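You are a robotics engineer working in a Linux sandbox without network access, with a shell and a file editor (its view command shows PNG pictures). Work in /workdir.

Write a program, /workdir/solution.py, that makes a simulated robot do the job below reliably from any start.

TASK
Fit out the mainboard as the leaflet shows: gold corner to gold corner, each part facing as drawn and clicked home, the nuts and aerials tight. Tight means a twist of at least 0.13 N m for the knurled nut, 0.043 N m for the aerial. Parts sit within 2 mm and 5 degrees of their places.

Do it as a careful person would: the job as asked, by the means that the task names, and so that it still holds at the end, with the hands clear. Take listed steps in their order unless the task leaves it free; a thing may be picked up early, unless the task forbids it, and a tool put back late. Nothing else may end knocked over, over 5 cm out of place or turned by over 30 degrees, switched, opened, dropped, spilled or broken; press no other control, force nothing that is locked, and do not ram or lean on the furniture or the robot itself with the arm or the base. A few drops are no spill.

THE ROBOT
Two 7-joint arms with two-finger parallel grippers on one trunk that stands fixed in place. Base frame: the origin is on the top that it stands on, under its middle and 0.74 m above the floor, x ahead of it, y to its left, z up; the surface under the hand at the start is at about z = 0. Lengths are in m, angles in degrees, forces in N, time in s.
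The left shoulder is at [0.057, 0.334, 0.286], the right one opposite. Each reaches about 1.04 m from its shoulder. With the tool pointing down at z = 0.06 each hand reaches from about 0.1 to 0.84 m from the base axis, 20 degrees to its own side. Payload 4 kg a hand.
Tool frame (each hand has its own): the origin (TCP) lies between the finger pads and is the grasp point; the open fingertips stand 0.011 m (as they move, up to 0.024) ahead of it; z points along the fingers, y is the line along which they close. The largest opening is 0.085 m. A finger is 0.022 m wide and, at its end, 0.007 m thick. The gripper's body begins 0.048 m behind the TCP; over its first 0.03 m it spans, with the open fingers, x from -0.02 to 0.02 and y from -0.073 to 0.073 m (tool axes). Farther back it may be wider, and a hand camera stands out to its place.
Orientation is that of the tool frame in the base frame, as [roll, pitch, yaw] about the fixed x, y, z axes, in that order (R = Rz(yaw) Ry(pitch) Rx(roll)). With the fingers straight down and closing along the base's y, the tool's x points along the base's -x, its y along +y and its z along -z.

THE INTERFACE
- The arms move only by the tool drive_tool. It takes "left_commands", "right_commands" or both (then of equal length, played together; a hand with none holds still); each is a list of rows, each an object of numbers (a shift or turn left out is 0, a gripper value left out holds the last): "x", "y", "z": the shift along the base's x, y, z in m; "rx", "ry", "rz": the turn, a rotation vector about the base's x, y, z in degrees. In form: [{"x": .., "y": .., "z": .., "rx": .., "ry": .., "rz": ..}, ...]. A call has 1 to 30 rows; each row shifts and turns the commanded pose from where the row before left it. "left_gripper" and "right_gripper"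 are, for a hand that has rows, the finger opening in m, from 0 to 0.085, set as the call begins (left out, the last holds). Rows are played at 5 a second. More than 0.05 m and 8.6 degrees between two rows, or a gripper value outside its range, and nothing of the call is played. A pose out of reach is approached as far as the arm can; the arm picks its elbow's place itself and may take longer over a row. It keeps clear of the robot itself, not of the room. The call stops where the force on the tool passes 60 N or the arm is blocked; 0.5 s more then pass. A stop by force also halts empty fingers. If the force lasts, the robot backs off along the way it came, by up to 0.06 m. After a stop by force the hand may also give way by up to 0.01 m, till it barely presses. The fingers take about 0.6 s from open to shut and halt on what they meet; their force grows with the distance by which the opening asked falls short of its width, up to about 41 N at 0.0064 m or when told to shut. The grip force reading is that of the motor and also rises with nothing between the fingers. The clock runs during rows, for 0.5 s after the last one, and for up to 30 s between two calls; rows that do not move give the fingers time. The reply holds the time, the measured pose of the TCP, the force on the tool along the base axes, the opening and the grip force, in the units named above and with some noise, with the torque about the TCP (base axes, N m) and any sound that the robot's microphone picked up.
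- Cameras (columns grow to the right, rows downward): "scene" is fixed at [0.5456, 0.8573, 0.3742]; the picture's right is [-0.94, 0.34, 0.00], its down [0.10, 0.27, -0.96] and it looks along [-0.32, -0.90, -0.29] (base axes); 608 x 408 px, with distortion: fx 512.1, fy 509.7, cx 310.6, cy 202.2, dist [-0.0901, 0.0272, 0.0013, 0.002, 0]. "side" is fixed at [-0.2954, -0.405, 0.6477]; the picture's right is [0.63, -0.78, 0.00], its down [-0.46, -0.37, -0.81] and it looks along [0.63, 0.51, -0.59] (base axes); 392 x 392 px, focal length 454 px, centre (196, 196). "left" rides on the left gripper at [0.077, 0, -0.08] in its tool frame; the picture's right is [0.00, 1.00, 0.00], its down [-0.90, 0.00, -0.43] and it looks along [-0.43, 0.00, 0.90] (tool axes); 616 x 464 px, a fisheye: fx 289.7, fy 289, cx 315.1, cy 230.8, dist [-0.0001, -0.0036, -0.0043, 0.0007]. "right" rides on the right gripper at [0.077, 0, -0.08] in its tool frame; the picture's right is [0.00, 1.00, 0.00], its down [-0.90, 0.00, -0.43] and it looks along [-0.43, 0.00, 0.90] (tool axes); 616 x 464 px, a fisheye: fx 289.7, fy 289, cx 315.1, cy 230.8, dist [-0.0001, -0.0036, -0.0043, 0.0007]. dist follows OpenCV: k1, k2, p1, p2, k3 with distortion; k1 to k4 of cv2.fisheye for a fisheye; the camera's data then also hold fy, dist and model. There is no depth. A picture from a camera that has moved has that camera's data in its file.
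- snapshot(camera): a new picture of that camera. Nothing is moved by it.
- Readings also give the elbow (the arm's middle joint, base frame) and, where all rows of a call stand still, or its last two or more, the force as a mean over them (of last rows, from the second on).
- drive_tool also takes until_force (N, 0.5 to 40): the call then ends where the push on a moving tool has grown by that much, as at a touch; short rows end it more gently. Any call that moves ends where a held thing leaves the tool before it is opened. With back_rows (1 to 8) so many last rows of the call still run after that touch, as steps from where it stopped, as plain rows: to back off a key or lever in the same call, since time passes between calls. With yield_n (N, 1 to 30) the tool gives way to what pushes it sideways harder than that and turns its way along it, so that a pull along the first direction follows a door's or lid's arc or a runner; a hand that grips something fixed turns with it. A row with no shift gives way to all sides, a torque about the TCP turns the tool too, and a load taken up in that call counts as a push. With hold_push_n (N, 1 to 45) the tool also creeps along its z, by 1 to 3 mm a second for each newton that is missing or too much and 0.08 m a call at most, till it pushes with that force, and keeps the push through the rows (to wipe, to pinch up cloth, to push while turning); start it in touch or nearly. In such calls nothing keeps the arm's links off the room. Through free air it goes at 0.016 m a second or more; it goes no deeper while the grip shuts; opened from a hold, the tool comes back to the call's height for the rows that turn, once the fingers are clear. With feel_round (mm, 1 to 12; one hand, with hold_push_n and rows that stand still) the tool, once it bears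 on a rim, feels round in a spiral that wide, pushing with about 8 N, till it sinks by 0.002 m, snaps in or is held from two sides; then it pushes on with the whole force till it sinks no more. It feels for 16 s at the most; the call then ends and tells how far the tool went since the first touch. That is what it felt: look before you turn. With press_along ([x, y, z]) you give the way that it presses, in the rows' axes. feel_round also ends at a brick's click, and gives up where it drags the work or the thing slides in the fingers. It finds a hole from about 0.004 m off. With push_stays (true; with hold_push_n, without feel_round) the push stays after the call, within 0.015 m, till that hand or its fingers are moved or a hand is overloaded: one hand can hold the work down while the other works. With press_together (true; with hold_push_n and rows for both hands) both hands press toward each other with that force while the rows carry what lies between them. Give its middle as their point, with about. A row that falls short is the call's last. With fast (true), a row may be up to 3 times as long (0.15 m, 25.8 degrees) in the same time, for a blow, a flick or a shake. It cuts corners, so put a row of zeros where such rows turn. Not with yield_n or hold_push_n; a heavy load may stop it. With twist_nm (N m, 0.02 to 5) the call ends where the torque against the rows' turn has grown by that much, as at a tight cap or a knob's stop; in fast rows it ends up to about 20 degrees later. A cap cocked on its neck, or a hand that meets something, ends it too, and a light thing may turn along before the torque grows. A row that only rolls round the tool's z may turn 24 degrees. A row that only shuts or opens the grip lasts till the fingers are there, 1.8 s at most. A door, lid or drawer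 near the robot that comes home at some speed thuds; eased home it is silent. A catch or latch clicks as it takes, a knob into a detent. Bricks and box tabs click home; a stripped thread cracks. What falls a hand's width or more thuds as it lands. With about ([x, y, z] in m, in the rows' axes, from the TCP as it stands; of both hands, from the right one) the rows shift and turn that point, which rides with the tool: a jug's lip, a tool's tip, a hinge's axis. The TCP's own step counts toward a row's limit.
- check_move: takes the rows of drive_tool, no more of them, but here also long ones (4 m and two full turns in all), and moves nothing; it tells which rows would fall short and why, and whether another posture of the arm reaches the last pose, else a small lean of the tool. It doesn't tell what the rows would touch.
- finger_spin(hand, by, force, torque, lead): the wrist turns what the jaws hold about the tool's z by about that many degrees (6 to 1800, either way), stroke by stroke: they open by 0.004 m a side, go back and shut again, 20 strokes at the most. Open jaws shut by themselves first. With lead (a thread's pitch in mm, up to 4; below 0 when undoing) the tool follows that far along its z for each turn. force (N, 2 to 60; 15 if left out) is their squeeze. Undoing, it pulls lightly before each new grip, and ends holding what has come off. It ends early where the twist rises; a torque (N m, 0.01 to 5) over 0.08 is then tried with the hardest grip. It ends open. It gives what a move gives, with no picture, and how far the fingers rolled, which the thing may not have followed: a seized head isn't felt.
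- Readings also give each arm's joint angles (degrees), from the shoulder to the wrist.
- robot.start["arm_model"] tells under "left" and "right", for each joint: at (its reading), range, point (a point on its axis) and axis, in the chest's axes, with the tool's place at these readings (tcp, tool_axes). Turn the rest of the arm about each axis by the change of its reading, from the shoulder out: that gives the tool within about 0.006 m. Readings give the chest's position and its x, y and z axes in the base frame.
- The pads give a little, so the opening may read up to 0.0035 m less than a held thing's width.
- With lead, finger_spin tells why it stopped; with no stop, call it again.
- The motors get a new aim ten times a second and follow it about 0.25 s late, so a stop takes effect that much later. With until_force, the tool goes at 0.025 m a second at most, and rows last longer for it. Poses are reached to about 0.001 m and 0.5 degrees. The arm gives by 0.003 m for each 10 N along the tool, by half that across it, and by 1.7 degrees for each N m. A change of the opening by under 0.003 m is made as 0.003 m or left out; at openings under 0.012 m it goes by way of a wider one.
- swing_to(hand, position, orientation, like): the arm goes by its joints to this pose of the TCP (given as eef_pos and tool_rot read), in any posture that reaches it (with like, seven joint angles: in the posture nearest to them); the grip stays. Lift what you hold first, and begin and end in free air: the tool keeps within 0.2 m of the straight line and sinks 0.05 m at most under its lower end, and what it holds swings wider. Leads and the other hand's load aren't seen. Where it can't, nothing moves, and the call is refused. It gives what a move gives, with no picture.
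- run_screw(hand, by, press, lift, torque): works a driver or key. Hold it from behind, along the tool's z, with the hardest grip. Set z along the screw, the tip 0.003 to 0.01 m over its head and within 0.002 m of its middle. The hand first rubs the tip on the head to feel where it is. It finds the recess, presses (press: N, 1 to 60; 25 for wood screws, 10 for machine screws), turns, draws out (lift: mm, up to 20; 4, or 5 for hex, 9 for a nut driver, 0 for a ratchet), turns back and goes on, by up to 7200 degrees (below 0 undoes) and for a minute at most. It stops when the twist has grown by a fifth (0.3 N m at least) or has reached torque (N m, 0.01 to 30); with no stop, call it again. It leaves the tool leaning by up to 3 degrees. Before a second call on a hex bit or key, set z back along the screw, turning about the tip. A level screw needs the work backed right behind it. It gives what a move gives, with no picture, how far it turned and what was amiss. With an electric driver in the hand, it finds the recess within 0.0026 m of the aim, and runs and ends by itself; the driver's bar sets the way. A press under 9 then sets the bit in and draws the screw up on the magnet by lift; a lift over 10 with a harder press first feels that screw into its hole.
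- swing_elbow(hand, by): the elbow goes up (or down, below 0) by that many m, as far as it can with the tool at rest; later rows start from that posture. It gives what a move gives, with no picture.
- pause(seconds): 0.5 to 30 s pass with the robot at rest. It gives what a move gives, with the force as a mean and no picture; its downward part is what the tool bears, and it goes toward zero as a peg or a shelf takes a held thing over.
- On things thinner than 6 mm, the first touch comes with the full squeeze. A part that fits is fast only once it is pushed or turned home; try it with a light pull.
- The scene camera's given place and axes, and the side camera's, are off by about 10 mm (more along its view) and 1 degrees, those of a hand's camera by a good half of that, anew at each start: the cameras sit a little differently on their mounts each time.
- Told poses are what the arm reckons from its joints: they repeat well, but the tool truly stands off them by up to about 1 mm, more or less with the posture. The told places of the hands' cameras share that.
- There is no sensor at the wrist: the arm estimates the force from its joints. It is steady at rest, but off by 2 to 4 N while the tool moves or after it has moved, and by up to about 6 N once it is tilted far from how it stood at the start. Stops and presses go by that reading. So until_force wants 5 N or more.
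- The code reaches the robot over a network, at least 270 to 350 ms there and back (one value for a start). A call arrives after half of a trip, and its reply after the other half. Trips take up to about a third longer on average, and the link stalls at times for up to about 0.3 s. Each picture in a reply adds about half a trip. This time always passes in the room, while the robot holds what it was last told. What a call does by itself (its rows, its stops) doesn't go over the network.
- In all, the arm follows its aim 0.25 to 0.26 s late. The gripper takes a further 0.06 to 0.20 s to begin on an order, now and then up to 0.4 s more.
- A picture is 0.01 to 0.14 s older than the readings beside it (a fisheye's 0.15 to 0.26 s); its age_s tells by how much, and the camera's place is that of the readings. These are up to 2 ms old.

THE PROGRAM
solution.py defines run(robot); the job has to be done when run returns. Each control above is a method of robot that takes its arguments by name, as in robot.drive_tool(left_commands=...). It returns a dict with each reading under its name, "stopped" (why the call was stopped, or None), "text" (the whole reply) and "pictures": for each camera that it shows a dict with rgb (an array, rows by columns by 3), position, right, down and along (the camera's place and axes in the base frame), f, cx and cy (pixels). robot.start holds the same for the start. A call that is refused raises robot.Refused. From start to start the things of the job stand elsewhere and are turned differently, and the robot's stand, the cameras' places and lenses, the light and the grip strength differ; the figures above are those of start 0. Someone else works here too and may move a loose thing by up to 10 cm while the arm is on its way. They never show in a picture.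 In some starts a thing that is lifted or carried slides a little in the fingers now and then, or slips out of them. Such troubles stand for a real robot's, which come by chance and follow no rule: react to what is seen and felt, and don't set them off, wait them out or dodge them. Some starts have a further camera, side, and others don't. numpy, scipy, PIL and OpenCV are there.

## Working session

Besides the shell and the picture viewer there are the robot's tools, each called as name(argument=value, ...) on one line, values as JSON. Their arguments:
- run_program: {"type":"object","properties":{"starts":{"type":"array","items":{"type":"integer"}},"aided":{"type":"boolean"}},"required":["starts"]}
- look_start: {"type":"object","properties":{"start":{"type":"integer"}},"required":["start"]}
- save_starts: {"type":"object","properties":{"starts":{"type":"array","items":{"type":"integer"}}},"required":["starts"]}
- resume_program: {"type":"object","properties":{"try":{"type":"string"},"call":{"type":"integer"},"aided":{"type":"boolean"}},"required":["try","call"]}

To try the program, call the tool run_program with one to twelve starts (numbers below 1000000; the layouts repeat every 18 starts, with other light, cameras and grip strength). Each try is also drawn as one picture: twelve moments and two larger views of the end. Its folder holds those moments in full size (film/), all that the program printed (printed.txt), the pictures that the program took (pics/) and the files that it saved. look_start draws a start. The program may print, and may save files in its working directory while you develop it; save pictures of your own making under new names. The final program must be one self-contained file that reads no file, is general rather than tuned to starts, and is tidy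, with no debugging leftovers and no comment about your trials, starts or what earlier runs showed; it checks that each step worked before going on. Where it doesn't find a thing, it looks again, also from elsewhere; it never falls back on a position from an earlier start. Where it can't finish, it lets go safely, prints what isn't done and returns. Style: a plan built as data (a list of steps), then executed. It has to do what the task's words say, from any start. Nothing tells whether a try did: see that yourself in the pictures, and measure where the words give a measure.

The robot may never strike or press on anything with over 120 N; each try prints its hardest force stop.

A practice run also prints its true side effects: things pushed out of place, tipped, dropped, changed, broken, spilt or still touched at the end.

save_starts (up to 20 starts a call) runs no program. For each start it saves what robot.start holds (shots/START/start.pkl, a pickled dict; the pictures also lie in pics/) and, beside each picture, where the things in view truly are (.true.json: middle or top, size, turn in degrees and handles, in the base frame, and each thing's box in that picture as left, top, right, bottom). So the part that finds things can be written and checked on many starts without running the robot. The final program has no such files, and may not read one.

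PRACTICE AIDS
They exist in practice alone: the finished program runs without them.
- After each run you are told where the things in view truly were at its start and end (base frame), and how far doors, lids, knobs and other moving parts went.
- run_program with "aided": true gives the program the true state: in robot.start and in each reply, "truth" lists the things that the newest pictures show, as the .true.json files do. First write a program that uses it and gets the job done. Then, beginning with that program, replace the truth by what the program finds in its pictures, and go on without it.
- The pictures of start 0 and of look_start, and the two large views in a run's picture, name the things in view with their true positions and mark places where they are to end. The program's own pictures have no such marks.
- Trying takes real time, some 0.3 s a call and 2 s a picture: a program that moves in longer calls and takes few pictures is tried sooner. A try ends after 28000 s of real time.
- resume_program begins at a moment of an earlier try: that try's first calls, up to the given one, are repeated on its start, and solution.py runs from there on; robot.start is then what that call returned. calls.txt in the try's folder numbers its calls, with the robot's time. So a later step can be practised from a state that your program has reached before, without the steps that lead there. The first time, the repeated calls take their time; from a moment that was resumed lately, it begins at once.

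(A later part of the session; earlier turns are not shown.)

```bash
cd /workdir && cat src/50_see.py src/55_find.py
```

```text
# ---------------------------------------------------------------- pictures

NOMINAL_MOUNT = pose_of([0.077, 0.0, -0.0795], Rotation.from_euler("xyz", [-25.5, 0, 90], degrees=True).as_matrix())


def likeness(tints, colours):
    """How well pixels (lightness and chroma) match colours, from 0 to 1."""
    matches = []
    for band in range(2):
        a0, b0, a1, b1, width, dark, light, weight = np.moveaxis(COLOUR_TABLE[colours, band], -1, 0)
        a, b, da, db = tints[..., 1] - a0, tints[..., 2] - b0, a1 - a0, b1 - b0
        along = np.clip((a * da + b * db) / (da * da + db * db), 0, 1)
        shade = np.maximum(np.maximum(dark - tints[..., 0], tints[..., 0] - light), 0) / 0.2
        matches.append(weight * np.exp(-0.5 * (((a - along * da) ** 2 + (b - along * db) ** 2) / width ** 2 + shade ** 2)))
    return np.maximum(*matches)


def without_glare(tints):
    """Give the colours back the depth that the lamp's sheen takes from the wood around them."""
    small = cv2.resize(tints, None, fx=0.25, fy=0.25, interpolation=cv2.INTER_AREA)
    pallor = small[..., 1:] @ NEUTRAL / (NEUTRAL @ NEUTRAL)
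    wooden = np.linalg.norm(small[..., 1:] - pallor[..., None] * NEUTRAL, axis=2) < 0.04
    wooden &= (pallor < 0.62) & (small[..., 0] > -0.3)
    wooden = cv2.erode(wooden.astype(np.float32), np.ones((3, 3)))
    sheen = cv2.GaussianBlur(wooden * pallor, (0, 0), 6) / (cv2.GaussianBlur(wooden, (0, 0), 6) + 0.03)
    sheen = cv2.resize(np.clip(sheen, 0, 0.5), tints.shape[1::-1])
    return np.dstack([tints[..., 0], NEUTRAL + (tints[..., 1:] - NEUTRAL) / (1 - sheen[..., None])])


def log_channels(rgb, blur, floor):
    logs = np.log(cv2.GaussianBlur(rgb.astype(np.float32), (0, 0), blur) + floor)
    return np.dstack([logs.mean(2), logs[..., 0] - logs[..., 1], logs[..., 1] - logs[..., 2]])


class Eye:
    """A hand's camera: its lens, how it sits on the gripper, and how it shows the table's wood."""

    def __init__(self, picture):
        self.focal = np.float32([picture["f"], picture["fy"]])
        self.centre = np.float32([picture["cx"], picture["cy"]])
        self.bend = [float(k) for k in picture["dist"]]
        self.mount = NOMINAL_MOUNT
        self.casts = []

    def stretch(self, angle):
        square = angle * angle
        return 1 + square * (self.bend[0] + square * (self.bend[1] + square * (self.bend[2] + square * self.bend[3])))

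    def pixels(self, points):
        radius = np.hypot(points[..., 0], points[..., 1]) + 1e-9
        angle = np.minimum(np.arctan2(radius, points[..., 2]), 1.5)
        return points[..., :2] * (angle * self.stretch(angle) / radius)[..., None] * self.focal + self.centre

    def rays(self, pixels):
        flat = (pixels - self.centre) / self.focal
        radius = angle = np.linalg.norm(flat, axis=-1) + 1e-9
        for _ in range(4):
            angle = radius / self.stretch(angle)
        return np.concatenate([flat * (np.sin(angle) / radius)[..., None], np.cos(angle)[..., None]], -1)

    def wood_in(self, channels):
        """The wood's lightness in this picture and its chroma in this camera."""
        samples = channels[20:380:4, 70:550:4].reshape(-1, 3)
        samples = samples[samples[:, 0] > np.percentile(samples[:, 0], 30)]
        chroma = np.array([0.17, 0.31])
        for width in (0.08, 0.06, 0.04, 0.03, 0.03, 0.03):
            weights = np.exp(-0.5 * ((samples[:, 1:] - chroma) ** 2).sum(1) / width ** 2) + 1e-9
            chroma = weights @ samples[:, 1:] / weights.sum()
        self.casts.append([*chroma, weights.mean()])
        casts = np.array(self.casts)
        return np.r_[weights @ samples[:, 0] / weights.sum(), np.average(casts[:, :2], 0, casts[:, 2] ** 2)]


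class View:
    """One picture, with the pose and opening of the hand that took it."""

    def __init__(self, eye, picture, tcp, opening):
        axes = Rotation.from_matrix(np.array([picture["right"], picture["down"], picture["along"]]).T).as_matrix()
        self.eye = eye
        self.tool = pose_of(tcp, axes @ NOMINAL_MOUNT[:3, :3].T)
        self.fingers = gripper(self.tool, opening, with_camera=False)
        self.tones = log_channels(picture["rgb"], 0.7, 22)
        channels = log_channels(picture["rgb"], 0.8, 5)
        self.tints = without_glare(channels - eye.wood_in(channels).astype(np.float32))
        rows, columns = self.tints.shape[:2]
        grid = np.dstack(np.meshgrid(np.arange(columns), np.arange(rows)))
        self.lit = np.linalg.norm(grid - eye.centre, axis=2) < 1.02 * eye.focal[0]
        self.lit[:5] = self.lit[-5:] = self.lit[:, :5] = self.lit[:, -5:] = False
        coarse = grid[4::8, 4::8]
        hidden = self.fingers.shape.hides(eye.mount[:3, 3], apply(eye.mount, eye.rays(coarse.reshape(-1, 2))))
        hidden = cv2.dilate(hidden.reshape(coarse.shape[:2]).astype(np.uint8), np.ones((3, 3), np.uint8))
        self.clear = self.lit & (cv2.resize(hidden, (columns, rows), interpolation=cv2.INTER_NEAREST) == 0)

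    @cached_property
    def maps(self):
        """For each colour how well each pixel matches it, somewhat blurred."""
        maps = [cv2.GaussianBlur(likeness(self.tints, colour), (0, 0), 0.8) for colour in range(len(COLOURS))]
        return (255 * np.array(maps)).astype(np.uint8)

    @property
    def camera(self):
        return self.tool @ self.eye.mount

    def pixels(self, points):
        return self.eye.pixels(apply(inv(self.camera), points))

    def index(self, pixels):
        rows, columns = self.lit.shape
        return (np.clip(pixels[..., 1] + 0.5, 0, rows - 1).astype(int),
                np.clip(pixels[..., 0] + 0.5, 0, columns - 1).astype(int))

    def shows(self, points, bodies):
        """Which points are in the picture with neither the fingers nor one of the bodies before them."""
        eye = self.camera[:3, 3]
        seen = self.lit[self.index(self.pixels(points))]
        sight = unit(eye - points)
        ends = points + 0.6 * MM * sight
        for body in (self.fingers, *bodies):
            near = seen & (np.linalg.norm(np.cross(sight, middle_of(body) - eye), axis=1) < body.shape.radius)
            if near.any():
                back = inv(body.pose)
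                seen[near] = ~body.shape.hides(apply(back, eye), apply(back, ends[near]))
        return seen

    def covered_by(self, bodies):
        """The pixels that the bodies take up."""
        mask = np.zeros(self.lit.shape, np.uint8)
        for shape, pose in bodies:
            for block in shape.blocks:
                between = (block[:, None] + block[None]).reshape(-1, 3) / 2 if len(block) <= 8 else block
                cv2.fillConvexPoly(mask, cv2.convexHull(np.int32(np.rint(self.pixels(apply(pose, between))))), 1)
        return mask > 0

    def without(self, bodies):
        """The same view, with what the bodies take up left out."""
        view = copy.copy(self)
        view.maps, view.clear = self.maps, self.clear & ~self.covered_by(bodies)
        return view


# ---------------------------------------------------------------- fitting a shape to pictures

Fit = namedtuple("Fit", "pose score outline colour spread")


def edge_candidates(view, body, others, reach):
    """For each edge sample in sight: where it is, how it moves in the picture, and the picture's edges nearby."""
    edges, turned = body.shape.edges, body.pose[:3, :3].T
    points = apply(body.pose, edges.points)
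    sight = unit(view.camera[:3, 3] - points)
    first, second = edges.first @ turned, edges.second @ turned
    facing = np.c_[(first * sight).sum(1), (second * sight).sum(1)]
    contour = facing.min(1) <= 0
    rows = np.flatnonzero((facing.max(1) > 0) & (contour | ((first * second).sum(1) < 0.5)))
    rows = rows[view.shows(points[rows], [body, *others])]
    if not len(rows):
        return None
    points, contour = points[rows], contour[rows]
    pixels = view.pixels(points)
    motion = np.stack([view.pixels(points + step) - pixels for step in np.eye(3) * 1e-5], 2) / 1e-5
    along = np.einsum("nij,nj->ni", motion, edges.tangents[rows] @ turned)
    weights = np.linalg.norm(along, axis=1) / np.linalg.norm(motion, axis=(1, 2)) * np.where(contour, 1.4, 0.6)
    along = unit(along)
    across = along[:, ::-1] * [1, -1]
    across *= np.sign(np.einsum("ni,nij,nj->n", across, motion, (first + second)[rows]) + 1e-9)[:, None]
    steps = np.arange(-reach - 2, reach + 2.1, 0.5)
    line = (pixels[:, None] + across[:, None] * steps[:, None]).astype(np.float32)
    profiles = [cv2.remap(view.tones, line + np.float32(k * along[:, None]), None, cv2.INTER_LINEAR) for k in (-1.5, 0, 1.5)]
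    slope = np.linalg.norm(gaussian_filter1d(sum(profiles) / 3, 1.2, axis=1, order=1) * 2, axis=2)
    askew = np.linalg.norm(profiles[2] - profiles[0], axis=2)[:, 4:-4] / 3
    before, here, after = slope[:, 3:-5], slope[:, 4:-4], slope[:, 5:-3]
    offsets = steps[4:-4] + np.clip(0.25 * (before - after) / np.minimum(before + after - 2 * here, -1e-9), -0.3, 0.3)
    match = likeness(view.tints[view.index(line)], edges.colours[rows][:, None])
    backing = 0.3 + 0.7 * match[:, :-8] * np.where(contour[:, None], 1 - 0.4 * match[:, 8:], 1)
    strength = ((here >= before) & (here > after)) * here ** 2 / (here ** 2 + 0.035 ** 2 + 4 * askew ** 2) * backing
    return points, np.einsum("ni,nij->nj", across, motion), offsets, strength, weights


def gather_edges(views, body, others, reach):
    found = [edge_candidates(view, body, others, reach) for view in views]
    found = [group for group in found if group]
    return [np.concatenate(column) for column in zip(*found)] if found else None


def colour_agreement(views, body, others):
    """How much of the skin in sight shows its colour; small marks count for more than their area."""
    skin, hits, areas = body.shape.skin, np.zeros(len(COLOURS)), np.zeros(len(COLOURS))
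    points, normals = apply(body.pose, skin.points), skin.normals @ body.pose[:3, :3].T
    for view in views:
        facing = (normals * unit(view.camera[:3, 3] - points)).sum(1)
        rows = np.flatnonzero(facing > 0.15)
        rows = rows[::1 + len(rows) // 900]
        rows = rows[view.shows(points[rows], [body, *others])]
        match = likeness(view.tints[view.index(view.pixels(points[rows]))], skin.colours[rows])
        hits += np.bincount(skin.colours[rows], facing[rows] * match, len(COLOURS))
        areas += np.bincount(skin.colours[rows], facing[rows], len(COLOURS))
    if not areas.any():
        return 0.0
    return np.exp(np.average(np.log(0.1 + 0.9 * hits / (areas + 1e-9)), weights=np.sqrt(areas)))


def refine(body, views, slack, others=(), reaches=(5, 3), frame=None):
    """Move a body till its edges lie on the pictures' edges.

    slack is how far it may well be off: three shifts (mm) and three turns (degrees) in the axes of frame,
    by default the base's axes at the body's middle."""
    frame = shift(*middle_of(body)) if frame is None else frame
    prior = np.diag(1 / np.r_[np.multiply(slack[:3], MM), np.radians(slack[3:])] ** 2)
    twist, pose = np.zeros(6), body.pose
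    for reach in reaches:
        found = gather_edges(views, Body(body.shape, pose), others, reach)
        if found is None:
            return Fit(body.pose, 0.0, 0.0, 0.0, np.array(slack, float))
        points, gradients, offsets, strength, weights = found
        gradients = gradients @ frame[:3, :3]
        jacobian = np.c_[gradients, np.cross(apply(inv(frame), points) - twist[:3], gradients)]
        step = np.zeros(6)
        for width in np.geomspace(0.7 * reach, 0.7, 7):
            misses = offsets - (jacobian @ step)[:, None]
            votes = strength * np.exp(-0.5 * (misses / width) ** 2)
            votes *= (weights / (votes.sum(1) + 0.25))[:, None]
            information = (jacobian.T * votes.sum(1)) @ jacobian / 2 + prior
            step += np.linalg.solve(information, jacobian.T @ (votes * misses).sum(1) / 2 - prior @ (twist + step))
        twist += step
        pose = frame @ twist_pose(twist) @ inv(frame) @ body.pose
    support = (strength * np.exp(-0.5 * (offsets - (jacobian @ step)[:, None]) ** 2 / 0.9 ** 2)).max(1)
    outline = weights @ support / (weights.sum() + 2)
    colour = colour_agreement(views, Body(body.shape, pose), others)
    spread = np.sqrt(np.diag(np.linalg.inv(information))) / np.repeat([MM, np.radians(1)], 3)
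    return Fit(pose, np.sqrt(outline * colour), outline, colour, spread)


# ---------------------------------------------------------------- searching for a shape

CHANCE = np.random.default_rng(0)
SETTLED = (0, 0, 0.6, 1, 1, 0)
Sighting = namedtuple("Sighting", "rank fit rest")


def view_weights(views, points, count):
    """For each point, weights for the few views that show it largest."""
    weights = np.array([view.clear[view.index(view.pixels(points))]
                        / np.linalg.norm(points - view.camera[:3, 3], axis=1) ** 2 for view in views])
    return np.where(weights >= np.sort(weights, 0)[-min(count, len(views))], weights, 0)


def best_views(views, point, count):
    return [view for view, weight in zip(views, view_weights(views, point[None], count)[:, 0]) if weight > 0]


def glance_at(view, shape, poses, samples):
    local = (inv(view.camera) @ poses).astype(np.float32)
    rotations, offsets = local[:, None, :3, :3], local[:, None, None, :3, 3]
    nearest = ((-(offsets @ rotations)[:, 0, 0] - shape.middle) @ DIRECTIONS.T).argmax(1)
    points, colours = (table[nearest, :, :samples] for table in shape.sketches)
    rows, columns = view.index(view.eye.pixels(points @ rotations.transpose(0, 1, 3, 2) + offsets))
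    seen, matches = view.clear[rows, columns], view.maps[colours, rows, columns] / np.float32(255)
    matches[:, 1] = (1 - matches[:, 1]) * (0.3 + view.maps[WOOD, rows[:, 1], columns[:, 1]] * np.float32(0.7 / 255))
    return ((seen * matches).sum(2) / (0.85 * seen.sum(2) + 0.15 * samples)).prod(1)


def glance(shape, poses, views, count=4, samples=64):
    """A quick score for many poses at once: the skin shows its colours, and at the outline the wood begins."""
    weights = view_weights(views, poses[:, :3, :3] @ shape.middle + poses[:, :3, 3], count)
    scores = np.zeros(len(poses))
    for view, weight in zip(views, weights):
        if weight.any():
            scores[weight > 0] += weight[weight > 0] * glance_at(view, shape, poses[weight > 0], samples)
    return scores / (weights.sum(0) + 1)


def proposals(shape, rest, views, centre, radius):
    """Likely poses for a shape that stands in a rest within a radius of a place."""
    step, middle = 1.3 * shape.halo, apply(rest, shape.middle)
    lever = np.linalg.norm(apply(rest, shape.corners)[:, :2] - middle[:2], axis=1).max()
    spots = np.mgrid[-radius:radius:step, -radius:radius:step].reshape(2, -1).T
    spots = spots[np.linalg.norm(spots, axis=1) < radius] + centre[:2]
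    spots = np.c_[spots, np.full(len(spots), middle[2])]
    weights, colours = view_weights(views, spots, 4), np.setdiff1d(shape.skin.colours, SHINY)
    matches = [view.maps[colours].max(0)[view.index(view.pixels(spots))] for view in views]
    spots = spots[(weights * matches).sum(0) > 90 * (weights.sum(0) + 1)]
    if not len(spots):
        return np.zeros((0, 4, 4))
    found = []
    for yaw in np.linspace(0, 360, int(4.5 * lever / step), endpoint=False):
        poses = np.tile(turn("z", yaw) @ shift(*-middle) @ rest, (len(spots), 1, 1))
        poses[:, :3, 3] += spots
        found.append(poses[np.argsort(-glance(shape, poses, views, 2, 16))[:60]])
    return np.concatenate(found)


def distinct(shape, poses, scores, count):
    """The best poses, each well away from the better ones."""
    middles, chosen, scores = poses[:, :3, :3] @ shape.middle + poses[:, :3, 3], [], scores.copy()
    while len(chosen) < count and scores.max() > 0:
        chosen.append(scores.argmax())
        scores[np.linalg.norm(middles - middles[chosen[-1]], axis=1) < min(0.025, shape.radius)] = 0
    return poses[chosen]


def polish(body, views, slack):
    """Climb to the best quick score by ever smaller random steps; slack as for refine."""
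    shape, pose = body
    for scale in (1.0, 0.7, 0.45, 0.3, 0.2):
        steps = CHANCE.normal(size=(120, 6)) * np.r_[np.multiply(slack[:3], MM), np.radians(slack[3:])] * scale
        steps[0] = 0
        moves, middle = np.tile(np.eye(4), (len(steps), 1, 1)), apply(pose, shape.middle)
        moves[:, :3, :3], moves[:, :3, 3] = Rotation.from_rotvec(steps[:, 3:]).as_matrix(), middle + steps[:, :3]
        poses = moves @ shift(*-middle) @ pose
        pose = poses[glance(shape, poses, views).argmax()]
    return pose


def look_alikes(body):
    """The poses in which a body's bounding box fills the same room, the same side up."""
    shape, pose = body
    up = np.abs(pose[2, :3]).argmax()
    first, second = np.delete(shape.size, up)
    return [pose @ shift(*shape.middle) @ turn("xyz"[up], angle) @ shift(*-shape.middle)
            for angle in range(0, 360, 90 if abs(first - second) < 0.3 * max(first, second) else 180)]


def search(rests, views, centre, radius, others=(), play=(0.0, 0.0)):
    """Sightings of a thing near a place, best first; play is how far (mm, degrees) it may be from its rests."""
    open_views, sightings = [view.without(others) for view in views], []
    for rest in rests:
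        shape = rest.shape
        slack = np.array([shape.halo / MM, shape.halo / MM, play[0], play[1], play[1], np.degrees(shape.halo / shape.radius)])
        poses = proposals(shape, rest.pose, open_views, centre, radius)
        for pose in distinct(shape, poses, glance(shape, poses, open_views), 8) if len(poses) else ():
            chosen = best_views(views, apply(pose, shape.middle), 4)
            starts = [polish(Body(shape, alike), open_views, slack) for alike in look_alikes(Body(shape, pose))]
            fit = max((refine(Body(shape, start), chosen, slack + SETTLED, others) for start in starts),
                      key=lambda fit: fit.score)
            sightings.append(Sighting(np.sqrt(fit.score * glance(shape, fit.pose[None], open_views)[0]), fit, rest))
    return sorted(sightings, key=lambda sighting: -sighting.rank)


def calibrate(eye, views, board):
    """Find how a camera sits on its hand from views of the board; gives the board's fit in them."""
    marks = BOARD.edges.points[::40]
    for slack, reaches in (((12, 12, 12, 2, 2, 2), (9, 6, 4, 3)), ((2, 2, 2, 0.5, 0.5, 0.5), (3, 2))):
        sightings = []
        for view in views:
            seen = view.clear[view.index(view.pixels(apply(board, marks)))]
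            if seen.mean() > 0.7:
                start = polish(Body(BOARD, board), [view], (8, 8, 5, 0, 0, 2)) if slack[0] > 5 else board
                fit = refine(Body(BOARD, start), [view], slack, reaches=reaches)
                sightings.append((fit.score, view, marks[seen], view.pixels(apply(fit.pose, marks[seen]))))
        sightings = [sighting for sighting in sightings if sighting[0] > 0.75 * max(each[0] for each in sightings)]
        if len(sightings) < 3:
            raise Trouble("too few good views of the board")
        flat = shift(*board[:2, 3]) @ turn("z", yaw_of(board))

        def misses(x):
            mount, pose = NOMINAL_MOUNT @ twist_pose(x[:6]), flat @ twist_pose(x[6:])
            errors = [(eye.pixels(apply(inv(view.tool @ mount) @ pose, points)) - pixels).ravel()
                      for _, view, points, pixels in sightings]
            return np.concatenate([*errors, x[:6] / 0.005, x[8:11] / [0.0002, 0.0005, 0.0005]])

        solution = least_squares(misses, np.zeros(12), loss="soft_l1", x_scale=0.01).x
        eye.mount, board = NOMINAL_MOUNT @ twist_pose(solution[:6]), flat @ twist_pose(solution[6:])
    return refine(Body(BOARD, board), [sighting[1] for sighting in sightings], (1, 1, 1, 0.3, 0.3, 0.3), reaches=(2,))
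```

```bash
cd /workdir && cat src/60_rig.py src/20_kin.py tools/dev.py tools/lib.py tools/sub.py tools/mk.sh; ls runs | tail -12
```

```text
# ---------------------------------------------------------------- moving the arms

SAFE_HEIGHT, SWING_HEIGHT = 0.21, 0.33
STILL = {"x": 0.0}
PARKED = {"left": shift(0.30, 0.56, 0.36) @ turn("z", 220) @ DOWN, "right": shift(0.30, -0.56, 0.36) @ turn("z", 140) @ DOWN}


def line(start, end, winding=0, step=0.045, angle=8.0):
    """Poses that lead from start to end; winding adds whole turns (degrees) about the upright."""
    quaternion = Rotation.from_matrix(end[:3, :3] @ start[:3, :3].T).as_quat()
    spin = (np.degrees(2 * np.arctan2(quaternion[2], quaternion[3])) + 180) % 360 - 180 + winding
    lean = pose_twist(inv(start) @ turn("z", -spin) @ end) * [0, 0, 0, 1, 1, 1]
    way = end[:3, 3] - start[:3, 3]
    count = int(np.ceil(max(np.linalg.norm(way) / step, (abs(spin) + np.degrees(np.linalg.norm(lean))) / angle, 0.01)))
    return [pose_of(start[:3, 3] + part * way, (turn("z", part * spin) @ start @ twist_pose(part * lean))[:3, :3])
            for part in np.arange(1, count + 1) / count]


def rows_through(poses):
    steps = [np.r_[b[:3, 3] - a[:3, 3], np.degrees(pose_twist(b @ inv(a))[3:])] for a, b in zip(poses, poses[1:])]
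    return [dict(zip(("x", "y", "z", "rx", "ry", "rz"), step.tolist())) for step in steps]


def at_least(pose, height):
    return raised(pose, max(0.0, height - pose[2, 3]))


def over_the_top(start, end, height, winding, **pace):
    up, over = at_least(start, height), at_least(end, height)
    return line(start, up, **pace) + line(up, over, winding, **pace) + line(over, end, **pace)


class Rig:
    """The robot: its latest readings, its moves and the cameras on its hands."""

    def __init__(self, robot):
        self.robot = robot
        self.reading = robot.start
        self.chains = {hand: Chain(robot.start, hand) for hand in HANDS}
        self.eyes = {hand: Eye(robot.start["pictures"][hand]) for hand in HANDS}
        self.busy = None

    def pose(self, hand):
        return tool_pose(self.reading, hand)

    def width(self, hand):
        return self.reading[hand + "_gripper_width"]

    def joints(self, hand):
        return np.radians(self.reading[hand + "_joint angles"])

    def call(self, control, **arguments):
        try:
            self.reading = getattr(self.robot, control)(**arguments)
        except self.robot.Refused as refusal:
            raise Trouble(f"{control} was refused: {refusal}") from refusal
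        return self.reading

    def drive(self, hand, rows, **options):
        for first in range(0, len(rows), 30):
            if self.call("drive_tool", **{hand + "_commands": rows[first:first + 30]}, **options)["stopped"]:
                break
        return self.reading

    def grip(self, hand, opening):
        return self.drive(hand, [STILL], **{hand + "_gripper": float(np.clip(opening, 0, 0.085))})

    def move(self, hand, target, step=0.03, **options):
        start = self.pose(hand)
        return self.drive(hand, rows_through([start, *line(start, target, step=step)]) + [STILL], **options)

    def settle(self, hand, target):
        """Take out what the joints' friction leaves of a move."""
        for _ in range(4):
            distance, angle = apart(self.pose(hand), target)
            if distance < 0.4 * MM and angle < 0.4:
                break
            self.move(hand, target)

    def route(self, hand, start, joints, end, height):
        """Which way round to turn on the way to a pose, and the posture that this ends in."""
        chain, options = self.chains[hand], []
        for winding in (0, 360, -360):
            poses = over_the_top(start, end, height, winding, step=0.2, angle=35)
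            if len(poses) < 18:
                posture = chain.follow(joints, poses)
                options.append((min(chain.strain(posture[None])[0], 50) + 0.02 * len(poses), winding, posture))
        return min(options, key=lambda option: option[0])[1:]

    def can_visit(self, hand, stations, height=SAFE_HEIGHT):
        """Whether the arm can go to these poses one after the other without meeting the robot or a stop."""
        poses, joints = [self.pose(hand)], self.joints(hand)
        for station in stations:
            winding, joints = self.route(hand, poses[-1], joints, station, height)
            poses += over_the_top(poses[-1], station, height, winding, step=0.6, angle=80)
        try:
            return "fall short" not in self.robot.check_move(**{hand + "_commands": rows_through(poses)})["text"]
        except self.robot.Refused:
            return False

    def swing_over(self, hand, target):
        """Take the hand over a pose by the arm's joints, into the posture that suits that pose best."""
        posture = self.chains[hand].postures(target)[0][0]
        height = SWING_HEIGHT if np.abs(posture - self.joints(hand))[:6].max() > 0.7 else SAFE_HEIGHT
        if self.pose(hand)[2, 3] < height - 0.01:
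            self.move(hand, at_least(self.pose(hand), height), step=0.045)
        over = at_least(target, height)
        self.call("swing_to", hand=hand, position=over[:3, 3].tolist(), like=np.degrees(posture).tolist(),
                  orientation=Rotation.from_matrix(over[:3, :3]).as_euler("xyz", degrees=True).tolist())

    def get_ready(self, hand, stations):
        """Swing over the first of the poses, and tell whether the arm can visit them all from there."""
        try:
            self.swing_over(hand, stations[0])
        except Trouble:
            return False
        return self.can_visit(hand, stations)

    def travel(self, hand, target, height=SAFE_HEIGHT):
        """Up, across and down to a pose in free air."""
        start = self.pose(hand)
        winding, _ = self.route(hand, start, self.joints(hand), target, height)
        if self.drive(hand, rows_through([start, *over_the_top(start, target, height, winding)]))["stopped"]:
            raise Trouble(f"the {hand} arm was stopped on its way: {self.reading['stopped']}")
        distance, angle = apart(self.pose(hand), target)
        if distance > 5 * MM or angle > 3:
            raise Trouble(f"the {hand} arm fell short by {distance / MM:.0f} mm and {angle:.0f} degrees")

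    def park(self, hand):
        if apart(self.pose(hand), PARKED[hand])[0] > 0.01:
            self.swing_over(hand, PARKED[hand])

    def clear_way(self, hand):
        """Take the other arm out of this one's way."""
        self.park(OTHER[hand])
        self.busy = hand

    def look(self, hand):
        self.call("pause", seconds=0.5)
        picture = self.robot.snapshot(camera=hand)["pictures"][hand]
        return View(self.eyes[hand], picture, self.pose(hand)[:3, 3], self.width(hand))

# ---------------------------------------------------------------- arm kinematics

class Chain:
    """One arm's joints, to choose postures with the elbow high and no joint near its stop."""

    def __init__(self, start, hand):
        model = start["arm_model"][hand]
        chest = pose_of(start["chest position"], np.array(start["chest axes"]).T)
        self.side = 1 if hand == "left" else -1
        self.zero = np.radians(model["at"])
        self.limits = np.radians(model["range"])
        self.points = apply(chest, model["point"])
        self.axes = unit(np.array(model["axis"]) @ chest[:3, :3].T)
        self.tool = chest @ pose_of(model["tcp"], Rotation.from_matrix(np.array(model["tool_axes"]).T).as_matrix())
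        self.cross = np.array([np.cross(np.eye(3), axis) for axis in self.axes])

    def forward(self, q):
        """Tool rotations and positions, joint points and joint axes for rows of joint angles."""
        rotation, offset = np.tile(np.eye(3), (len(q), 1, 1)), np.zeros((len(q), 3))
        points, axes = [], []
        for k, cross in enumerate(self.cross):
            points.append(rotation @ self.points[k] + offset)
            axes.append(rotation @ self.axes[k])
            angle = (q[:, k] - self.zero[k])[:, None, None]
            rotation = rotation @ (np.eye(3) + np.sin(angle) * cross + (1 - np.cos(angle)) * (cross @ cross))
            offset = points[k] - rotation @ self.points[k]
        return (rotation @ self.tool[:3, :3], rotation @ self.tool[:3, 3] + offset,
                np.stack(points, 1), np.stack(axes, 1))

    def solve(self, targets, seeds, rounds=25):
        """Joint angles that reach the target (or each its own target) from the seeds, and which got there."""
        q = np.array(seeds, float)
        freedom = np.array([1, 1, 0.15, 1, 1, 1, 1])
        for _ in range(rounds):
            rotation, position, points, axes = self.forward(q)
            spin = Rotation.from_matrix(targets[..., :3, :3] @ rotation.transpose(0, 2, 1)).as_rotvec()
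            error = np.c_[targets[..., :3, 3] - position, 0.3 * spin]
            miss = np.linalg.norm(error, axis=1)
            if miss.max() < 3e-4:
                break
            jac = np.concatenate([np.cross(axes, position[:, None] - points), 0.3 * axes], 2) * freedom[:, None]
            gram = jac.transpose(0, 2, 1) @ jac + 2e-4 * np.eye(6)
            step = (jac @ np.linalg.solve(gram, error[..., None]))[..., 0] * freedom
            q += step / np.maximum(1, np.abs(step).max(1, keepdims=True) / 0.6)
        return q, miss < 1e-3

    def strain(self, q):
        """How awkward postures are; infinite where they are not to be used."""
        margin = np.degrees(np.minimum(q - self.limits[:, 0], self.limits[:, 1] - q))
        _, tool, points, _ = self.forward(q)
        elbow = points[:, 3]
        cost = (np.clip(1 - margin / [22, 22, 22, 22, 22, 22, 70], 0, None) ** 2).sum(1) * 3
        cost += np.clip(0.58 - elbow[:, 2], 0, None) * 4 + np.clip(0.22 - self.side * elbow[:, 1], 0, None) * 8
        cost += np.clip(1 - np.abs(np.degrees(q[:, 5])) / 20, 0, None) + 0.5 * (q[:, 5] < 0)
        cost += np.clip(1 - np.degrees(q[:, 3]) / 35, 0, None) * 3 + np.clip(-3 * self.side * tool[:, 1], 0, None)
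        return np.where((margin.min(1) > 3) & (elbow[:, 2] > 0.27), cost, np.inf)

    def postures(self, poses):
        """For each tool pose the easiest posture and its strain."""
        poses = np.array(poses).reshape(-1, 4, 4)
        reach = poses[:, :3, 3] - 0.25 * poses[:, :3, 2] - self.points[1]
        swivels = np.radians([40, 15, -15, -40])
        seeds = np.array([[-0.7 * swivel, 0.6, swivel, 1.7, -0.5 * swivel, 1.0, spin]
                          for swivel in swivels for spin in (-1.5, 1.5)])
        seeds = seeds + np.outer(np.arctan2(reach[:, 1], reach[:, 0]) * self.axes[0][2], np.eye(7)[0])[:, None]
        q, reached = self.solve(np.repeat(poses, seeds.shape[1], 0), seeds.reshape(-1, 7), 15)
        q = (q + np.pi) % (2 * np.pi) - np.pi
        strains = np.where(reached, self.strain(q), np.inf).reshape(len(poses), -1)
        return q.reshape(len(poses), -1, 7)[np.arange(len(poses)), strains.argmin(1)], strains.min(1)

    def follow(self, q, poses):
        """The posture after passing through the poses."""
        for pose in poses:
            q = self.solve(pose, [q], 4)[0][0]
        return q


# ================= development harness
import pickle as _pk, time as _time
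np.set_printoptions(precision=2, suppress=True, linewidth=190)
_LOG = open('log.txt', 'a')
_N = [0]
def log(*a):
    print(*a, file=_LOG, flush=True)
_look = Rig.look
def _dev_look(self, hand):
    self.call("pause", seconds=0.5)
    reply = self.robot.snapshot(camera=hand); picture = reply["pictures"][hand]
    view = View(self.eyes[hand], picture, self.pose(hand)[:3, 3], self.width(hand))
    view.number = _N[0]; _N[0] += 1; view.truth = reply.get("truth")
    _pk.dump(dict(pic=picture, hand=hand, truth=reply.get('truth'), mount=self.eyes[hand].mount, rd={k: v for k, v in self.reading.items() if k not in ('pictures', 'truth')}), open(f'v{view.number:03d}.pkl', 'wb'))
    log(f'  look {view.number} {hand}')
    return view
Rig.look = _dev_look
_call = Rig.call
def _dev_call(self, control, **a):
    r = _call(self, control, **a)
    hand = a.get('hand') or next((h for h in HANDS if h + '_commands' in a), None)
    if hand:
        t = [l[:170] for l in r["text"].split("\n") if not l.startswith(("left_", "right_", "chest", "clock", "truth")) and "joints allow" not in l]
        opts = {k: v for k, v in a.items() if 'commands' not in k and k not in ('hand', 'position', 'orientation', 'like')}
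        log(f"    {r['clock']:.0f} {control[:5]} {hand[0]} n{len(a.get(hand + '_commands', ()))} {opts or ''} p{(np.array(r[hand + '_eef_pos']) * 1000).round(1)} q{np.round(r[hand + '_joint angles']).astype(int)} Fz{r[hand + '_contact_force'][2]} w{r[hand + '_gripper_width'] * 1000:.1f}", '|'.join(t).replace("the force on the tool changed by as much as was asked; the commanded pose now lies on the row's line, as far along as the tool got", "UF"))
    return r
Rig.call = _dev_call
_KN={'processor':'processor','heat sink':'heat sink','knurled nut':'knurled nut','small fan':'fan','memory module':'memory module','power module':'power module','graphics card':'graphics card','boot stick':'boot stick','solid-state drive':'drive','aerial':'aerial'}
def _err(kind, pose, view):
    m = apply(pose, kind.shape.middle)
    ts = [t for t in getattr(view, 'truth', None) or () if _KN.get(t['name']) == kind.name]
    if not ts: return f'at {(m*1000).round(1)}'
    t = min(ts, key=lambda t: np.linalg.norm(m - t['centre']))
    return f"at {(m*1000).round(0)} err {((m - t['centre'])*1000).round(1)} yaw {(yaw_of(pose) - t['yaw'] + 180) % 360 - 180:.0f} tilt {np.degrees(np.arccos(np.clip(pose[2,2],-1,1))):.0f}/{t['tilt']}"
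def trace(what, *a):
    if what == 'find':
        kind, guess, sightings, views = a
        s = sightings[0] if sightings else None
        log(f"FIND {kind.name} v{[v.number for v in views]} guess {guess.rank:.2f}" if guess else f"FIND {kind.name} v{[v.number for v in views]}", f"close {s.rank:.2f} o{s.fit.outline:.2f} c{s.fit.colour:.2f} {_err(kind, s.fit.pose, views[-1])}" if s else 'none')
    elif what == 'fit':
        tag, kind, fit, view = a
        log(f"FIT {tag} {kind.name} v{view.number} s{fit.score:.2f} o{fit.outline:.2f} c{fit.colour:.2f} {_err(kind, fit.pose, view)}")
    else:
        log(what.upper(), *a)
import glob,pickle,sys,time
sys.path.insert(0,'/workdir/tools')
from mont import mont
for _f in sorted(glob.glob('/workdir/src/*.py')): exec(compile(open(_f).read(),_f,'exec'))
np.set_printoptions(precision=2,suppress=True,linewidth=190)
CAL8={'right':np.array([-2.8315,-4.7833,-2.6204,-4.4176,6.6179,2.6875])/1000,'left':np.array([5.2659,3.846,10.6876,-0.6184,8.8816,-4.9653])/1000}
OFF8={'right':np.array([1.448,-1.018,-.334])/1000,'left':np.array([.154,.53,.03])/1000}
B8=shift(0.317,-0.003)@turn('z',-93.03)@shift_mm(-0.6,-0.15)
_eyes={}
def view8(f,h):
    d=pickle.load(open('/workdir/runs/'+f+'.pkl','rb')); pic=d['pic']; rd=d['rd']
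    if h not in _eyes: _eyes[h]=Eye(pic); _eyes[h].mount=NOMINAL_MOUNT@twist_pose(CAL8[h])
    if h+'_eef_pos' in rd: p=rd[h+'_eef_pos']; w=rd[h+'_gripper_width']
    else: p=np.array(pic['position'])-OFF8[h]-np.array([pic['right'],pic['down'],pic['along']]).T@NOMINAL_MOUNT[:3,:3].T@NOMINAL_MOUNT[:3,3]; w=.085
    v=View(_eyes[h],pic,p,w); v.rgb=pic['rgb']; v.rd=rd; return v
def draw(v,bodies,others=(),size=None,at=None,zoom=2,gam=0.75,cols=((0,255,0),(255,0,255),(0,255,255),(255,255,0))):
    im=(255*(v.rgb[...,::-1]/255)**gam).astype(np.uint8); H,W=im.shape[:2]
    if size is None: x0,y0,w,h=0,0,W,H
    else:
        c=v.pixels(middle_of(bodies[0]) if at is None else np.array(at)); w,h=size if hasattr(size,'__len__') else (size,size)
        x0=int(np.clip(c[0]-w/2,0,W-w)); y0=int(np.clip(c[1]-h/2,0,H-h))
    im=cv2.resize(im[y0:y0+h,x0:x0+w],None,fx=zoom,fy=zoom,interpolation=cv2.INTER_CUBIC)
    for k,b in enumerate(bodies):
        keep=v.fingers
        if b is v.fingers: v.fingers=Body(b.shape,shift(9,9,9))
        e=edge_candidates(v,b,[o for o in [*bodies,*others] if o is not b],2); v.fingers=keep
        if e is None: continue
        for p in (v.pixels(e[0])-[x0,y0]+.5)*zoom-.5: cv2.circle(im,(int(round(p[0]*8)),int(round(p[1]*8))),7,cols[k%len(cols)],-1,cv2.LINE_AA,3)
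    return im
from truth import truth
import os
def rundir(s): return sorted(glob.glob(f'/workdir/runs/*_start{s}'))[-1]
def load(d,numbers=None,cal=True):
    "views of a run folder; mounts from cal file if there"
    eyes={}; out=[]
    files=sorted(glob.glob(d+'/v*.pkl')) if numbers is None else [f'{d}/v{n:03d}.pkl' for n in numbers]
    for f in files:
        r=pickle.load(open(f,'rb')); h=r['hand']
        if h not in eyes: eyes[h]=Eye(r['pic'])
        eyes[h].mount=r['mount']
        v=View(eyes[h],r['pic'],r['rd'][h+'_eef_pos'],r['rd'][h+'_gripper_width']); v.rgb=r['pic']['rgb']; v.rd=r['rd']; v.hand=h; v.truth=r['truth']; v.number=int(f[-7:-4]); out.append(v)
    if cal and os.path.exists(d+'/cal.pkl'):
        c=pickle.load(open(d+'/cal.pkl','rb'))
        for h in eyes: eyes[h].mount=c[h][0]
    return out
def sdir(s): return glob.glob(f'/workdir/runs/01[789]_start{s}')[0]
def tw(T): return pose_twist(T)*np.repeat([1000,180/np.pi],3)
SH={'processor':'PROCESSOR','heat sink':'HEAT_SINK','knurled nut':'NUT','small fan':'FAN','memory module':'MEMORY','power module':'POWER_MODULE','graphics card':'CARD','boot stick':'STICK','solid-state drive':'DRIVE','aerial':'AERIAL'}
def true_bodies(s,things=None):
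    out=[]
    for t in things or truth(s%18):
        if t['name'] not in SH: continue
        S=globals()[SH[t['name']]]; c=np.array(t['centre'])
        if t['tilt']<45: R=[turn('z',t['yaw'])]
        elif S is NUT: R=[turn('z',t['yaw']+a)@turn('y',90) for a in (0,90,180,270)]
        else: R=[turn('z',t['yaw']+a)@turn('y',90) for a in (0,90,180,270)]
        out.append((t['name'],[Body(S,shift(*c)@r@shift(*-S.middle)) for r in R]))
    return out
KN={'processor':'processor','heat sink':'heat sink','knurled nut':'knurled nut','small fan':'fan','memory module':'memory module','power module':'power module','graphics card':'graphics card','boot stick':'boot stick','solid-state drive':'drive','aerial':'aerial'}
def sub(f,a,b):
    f='/workdir/src/'+f if '/' not in f else f
    s=open(f).read(); assert s.count(a)==1,(f,s.count(a),a); open(f,'w').write(s.replace(a,b))
#!/bin/bash
cd /workdir; cat src/*.py tools/dev.py "$@" > solution.py; python3 -c "import ast;ast.parse(open('solution.py').read())" && wc -l solution.py; python3 -m pyflakes solution.py 2>/dev/null | head
020_start54321
021_start54
021_start55
021_start57
021_start64
022_start21
022_start22
022_start8
023_start18
023_start21
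023_start22
023_start8
```

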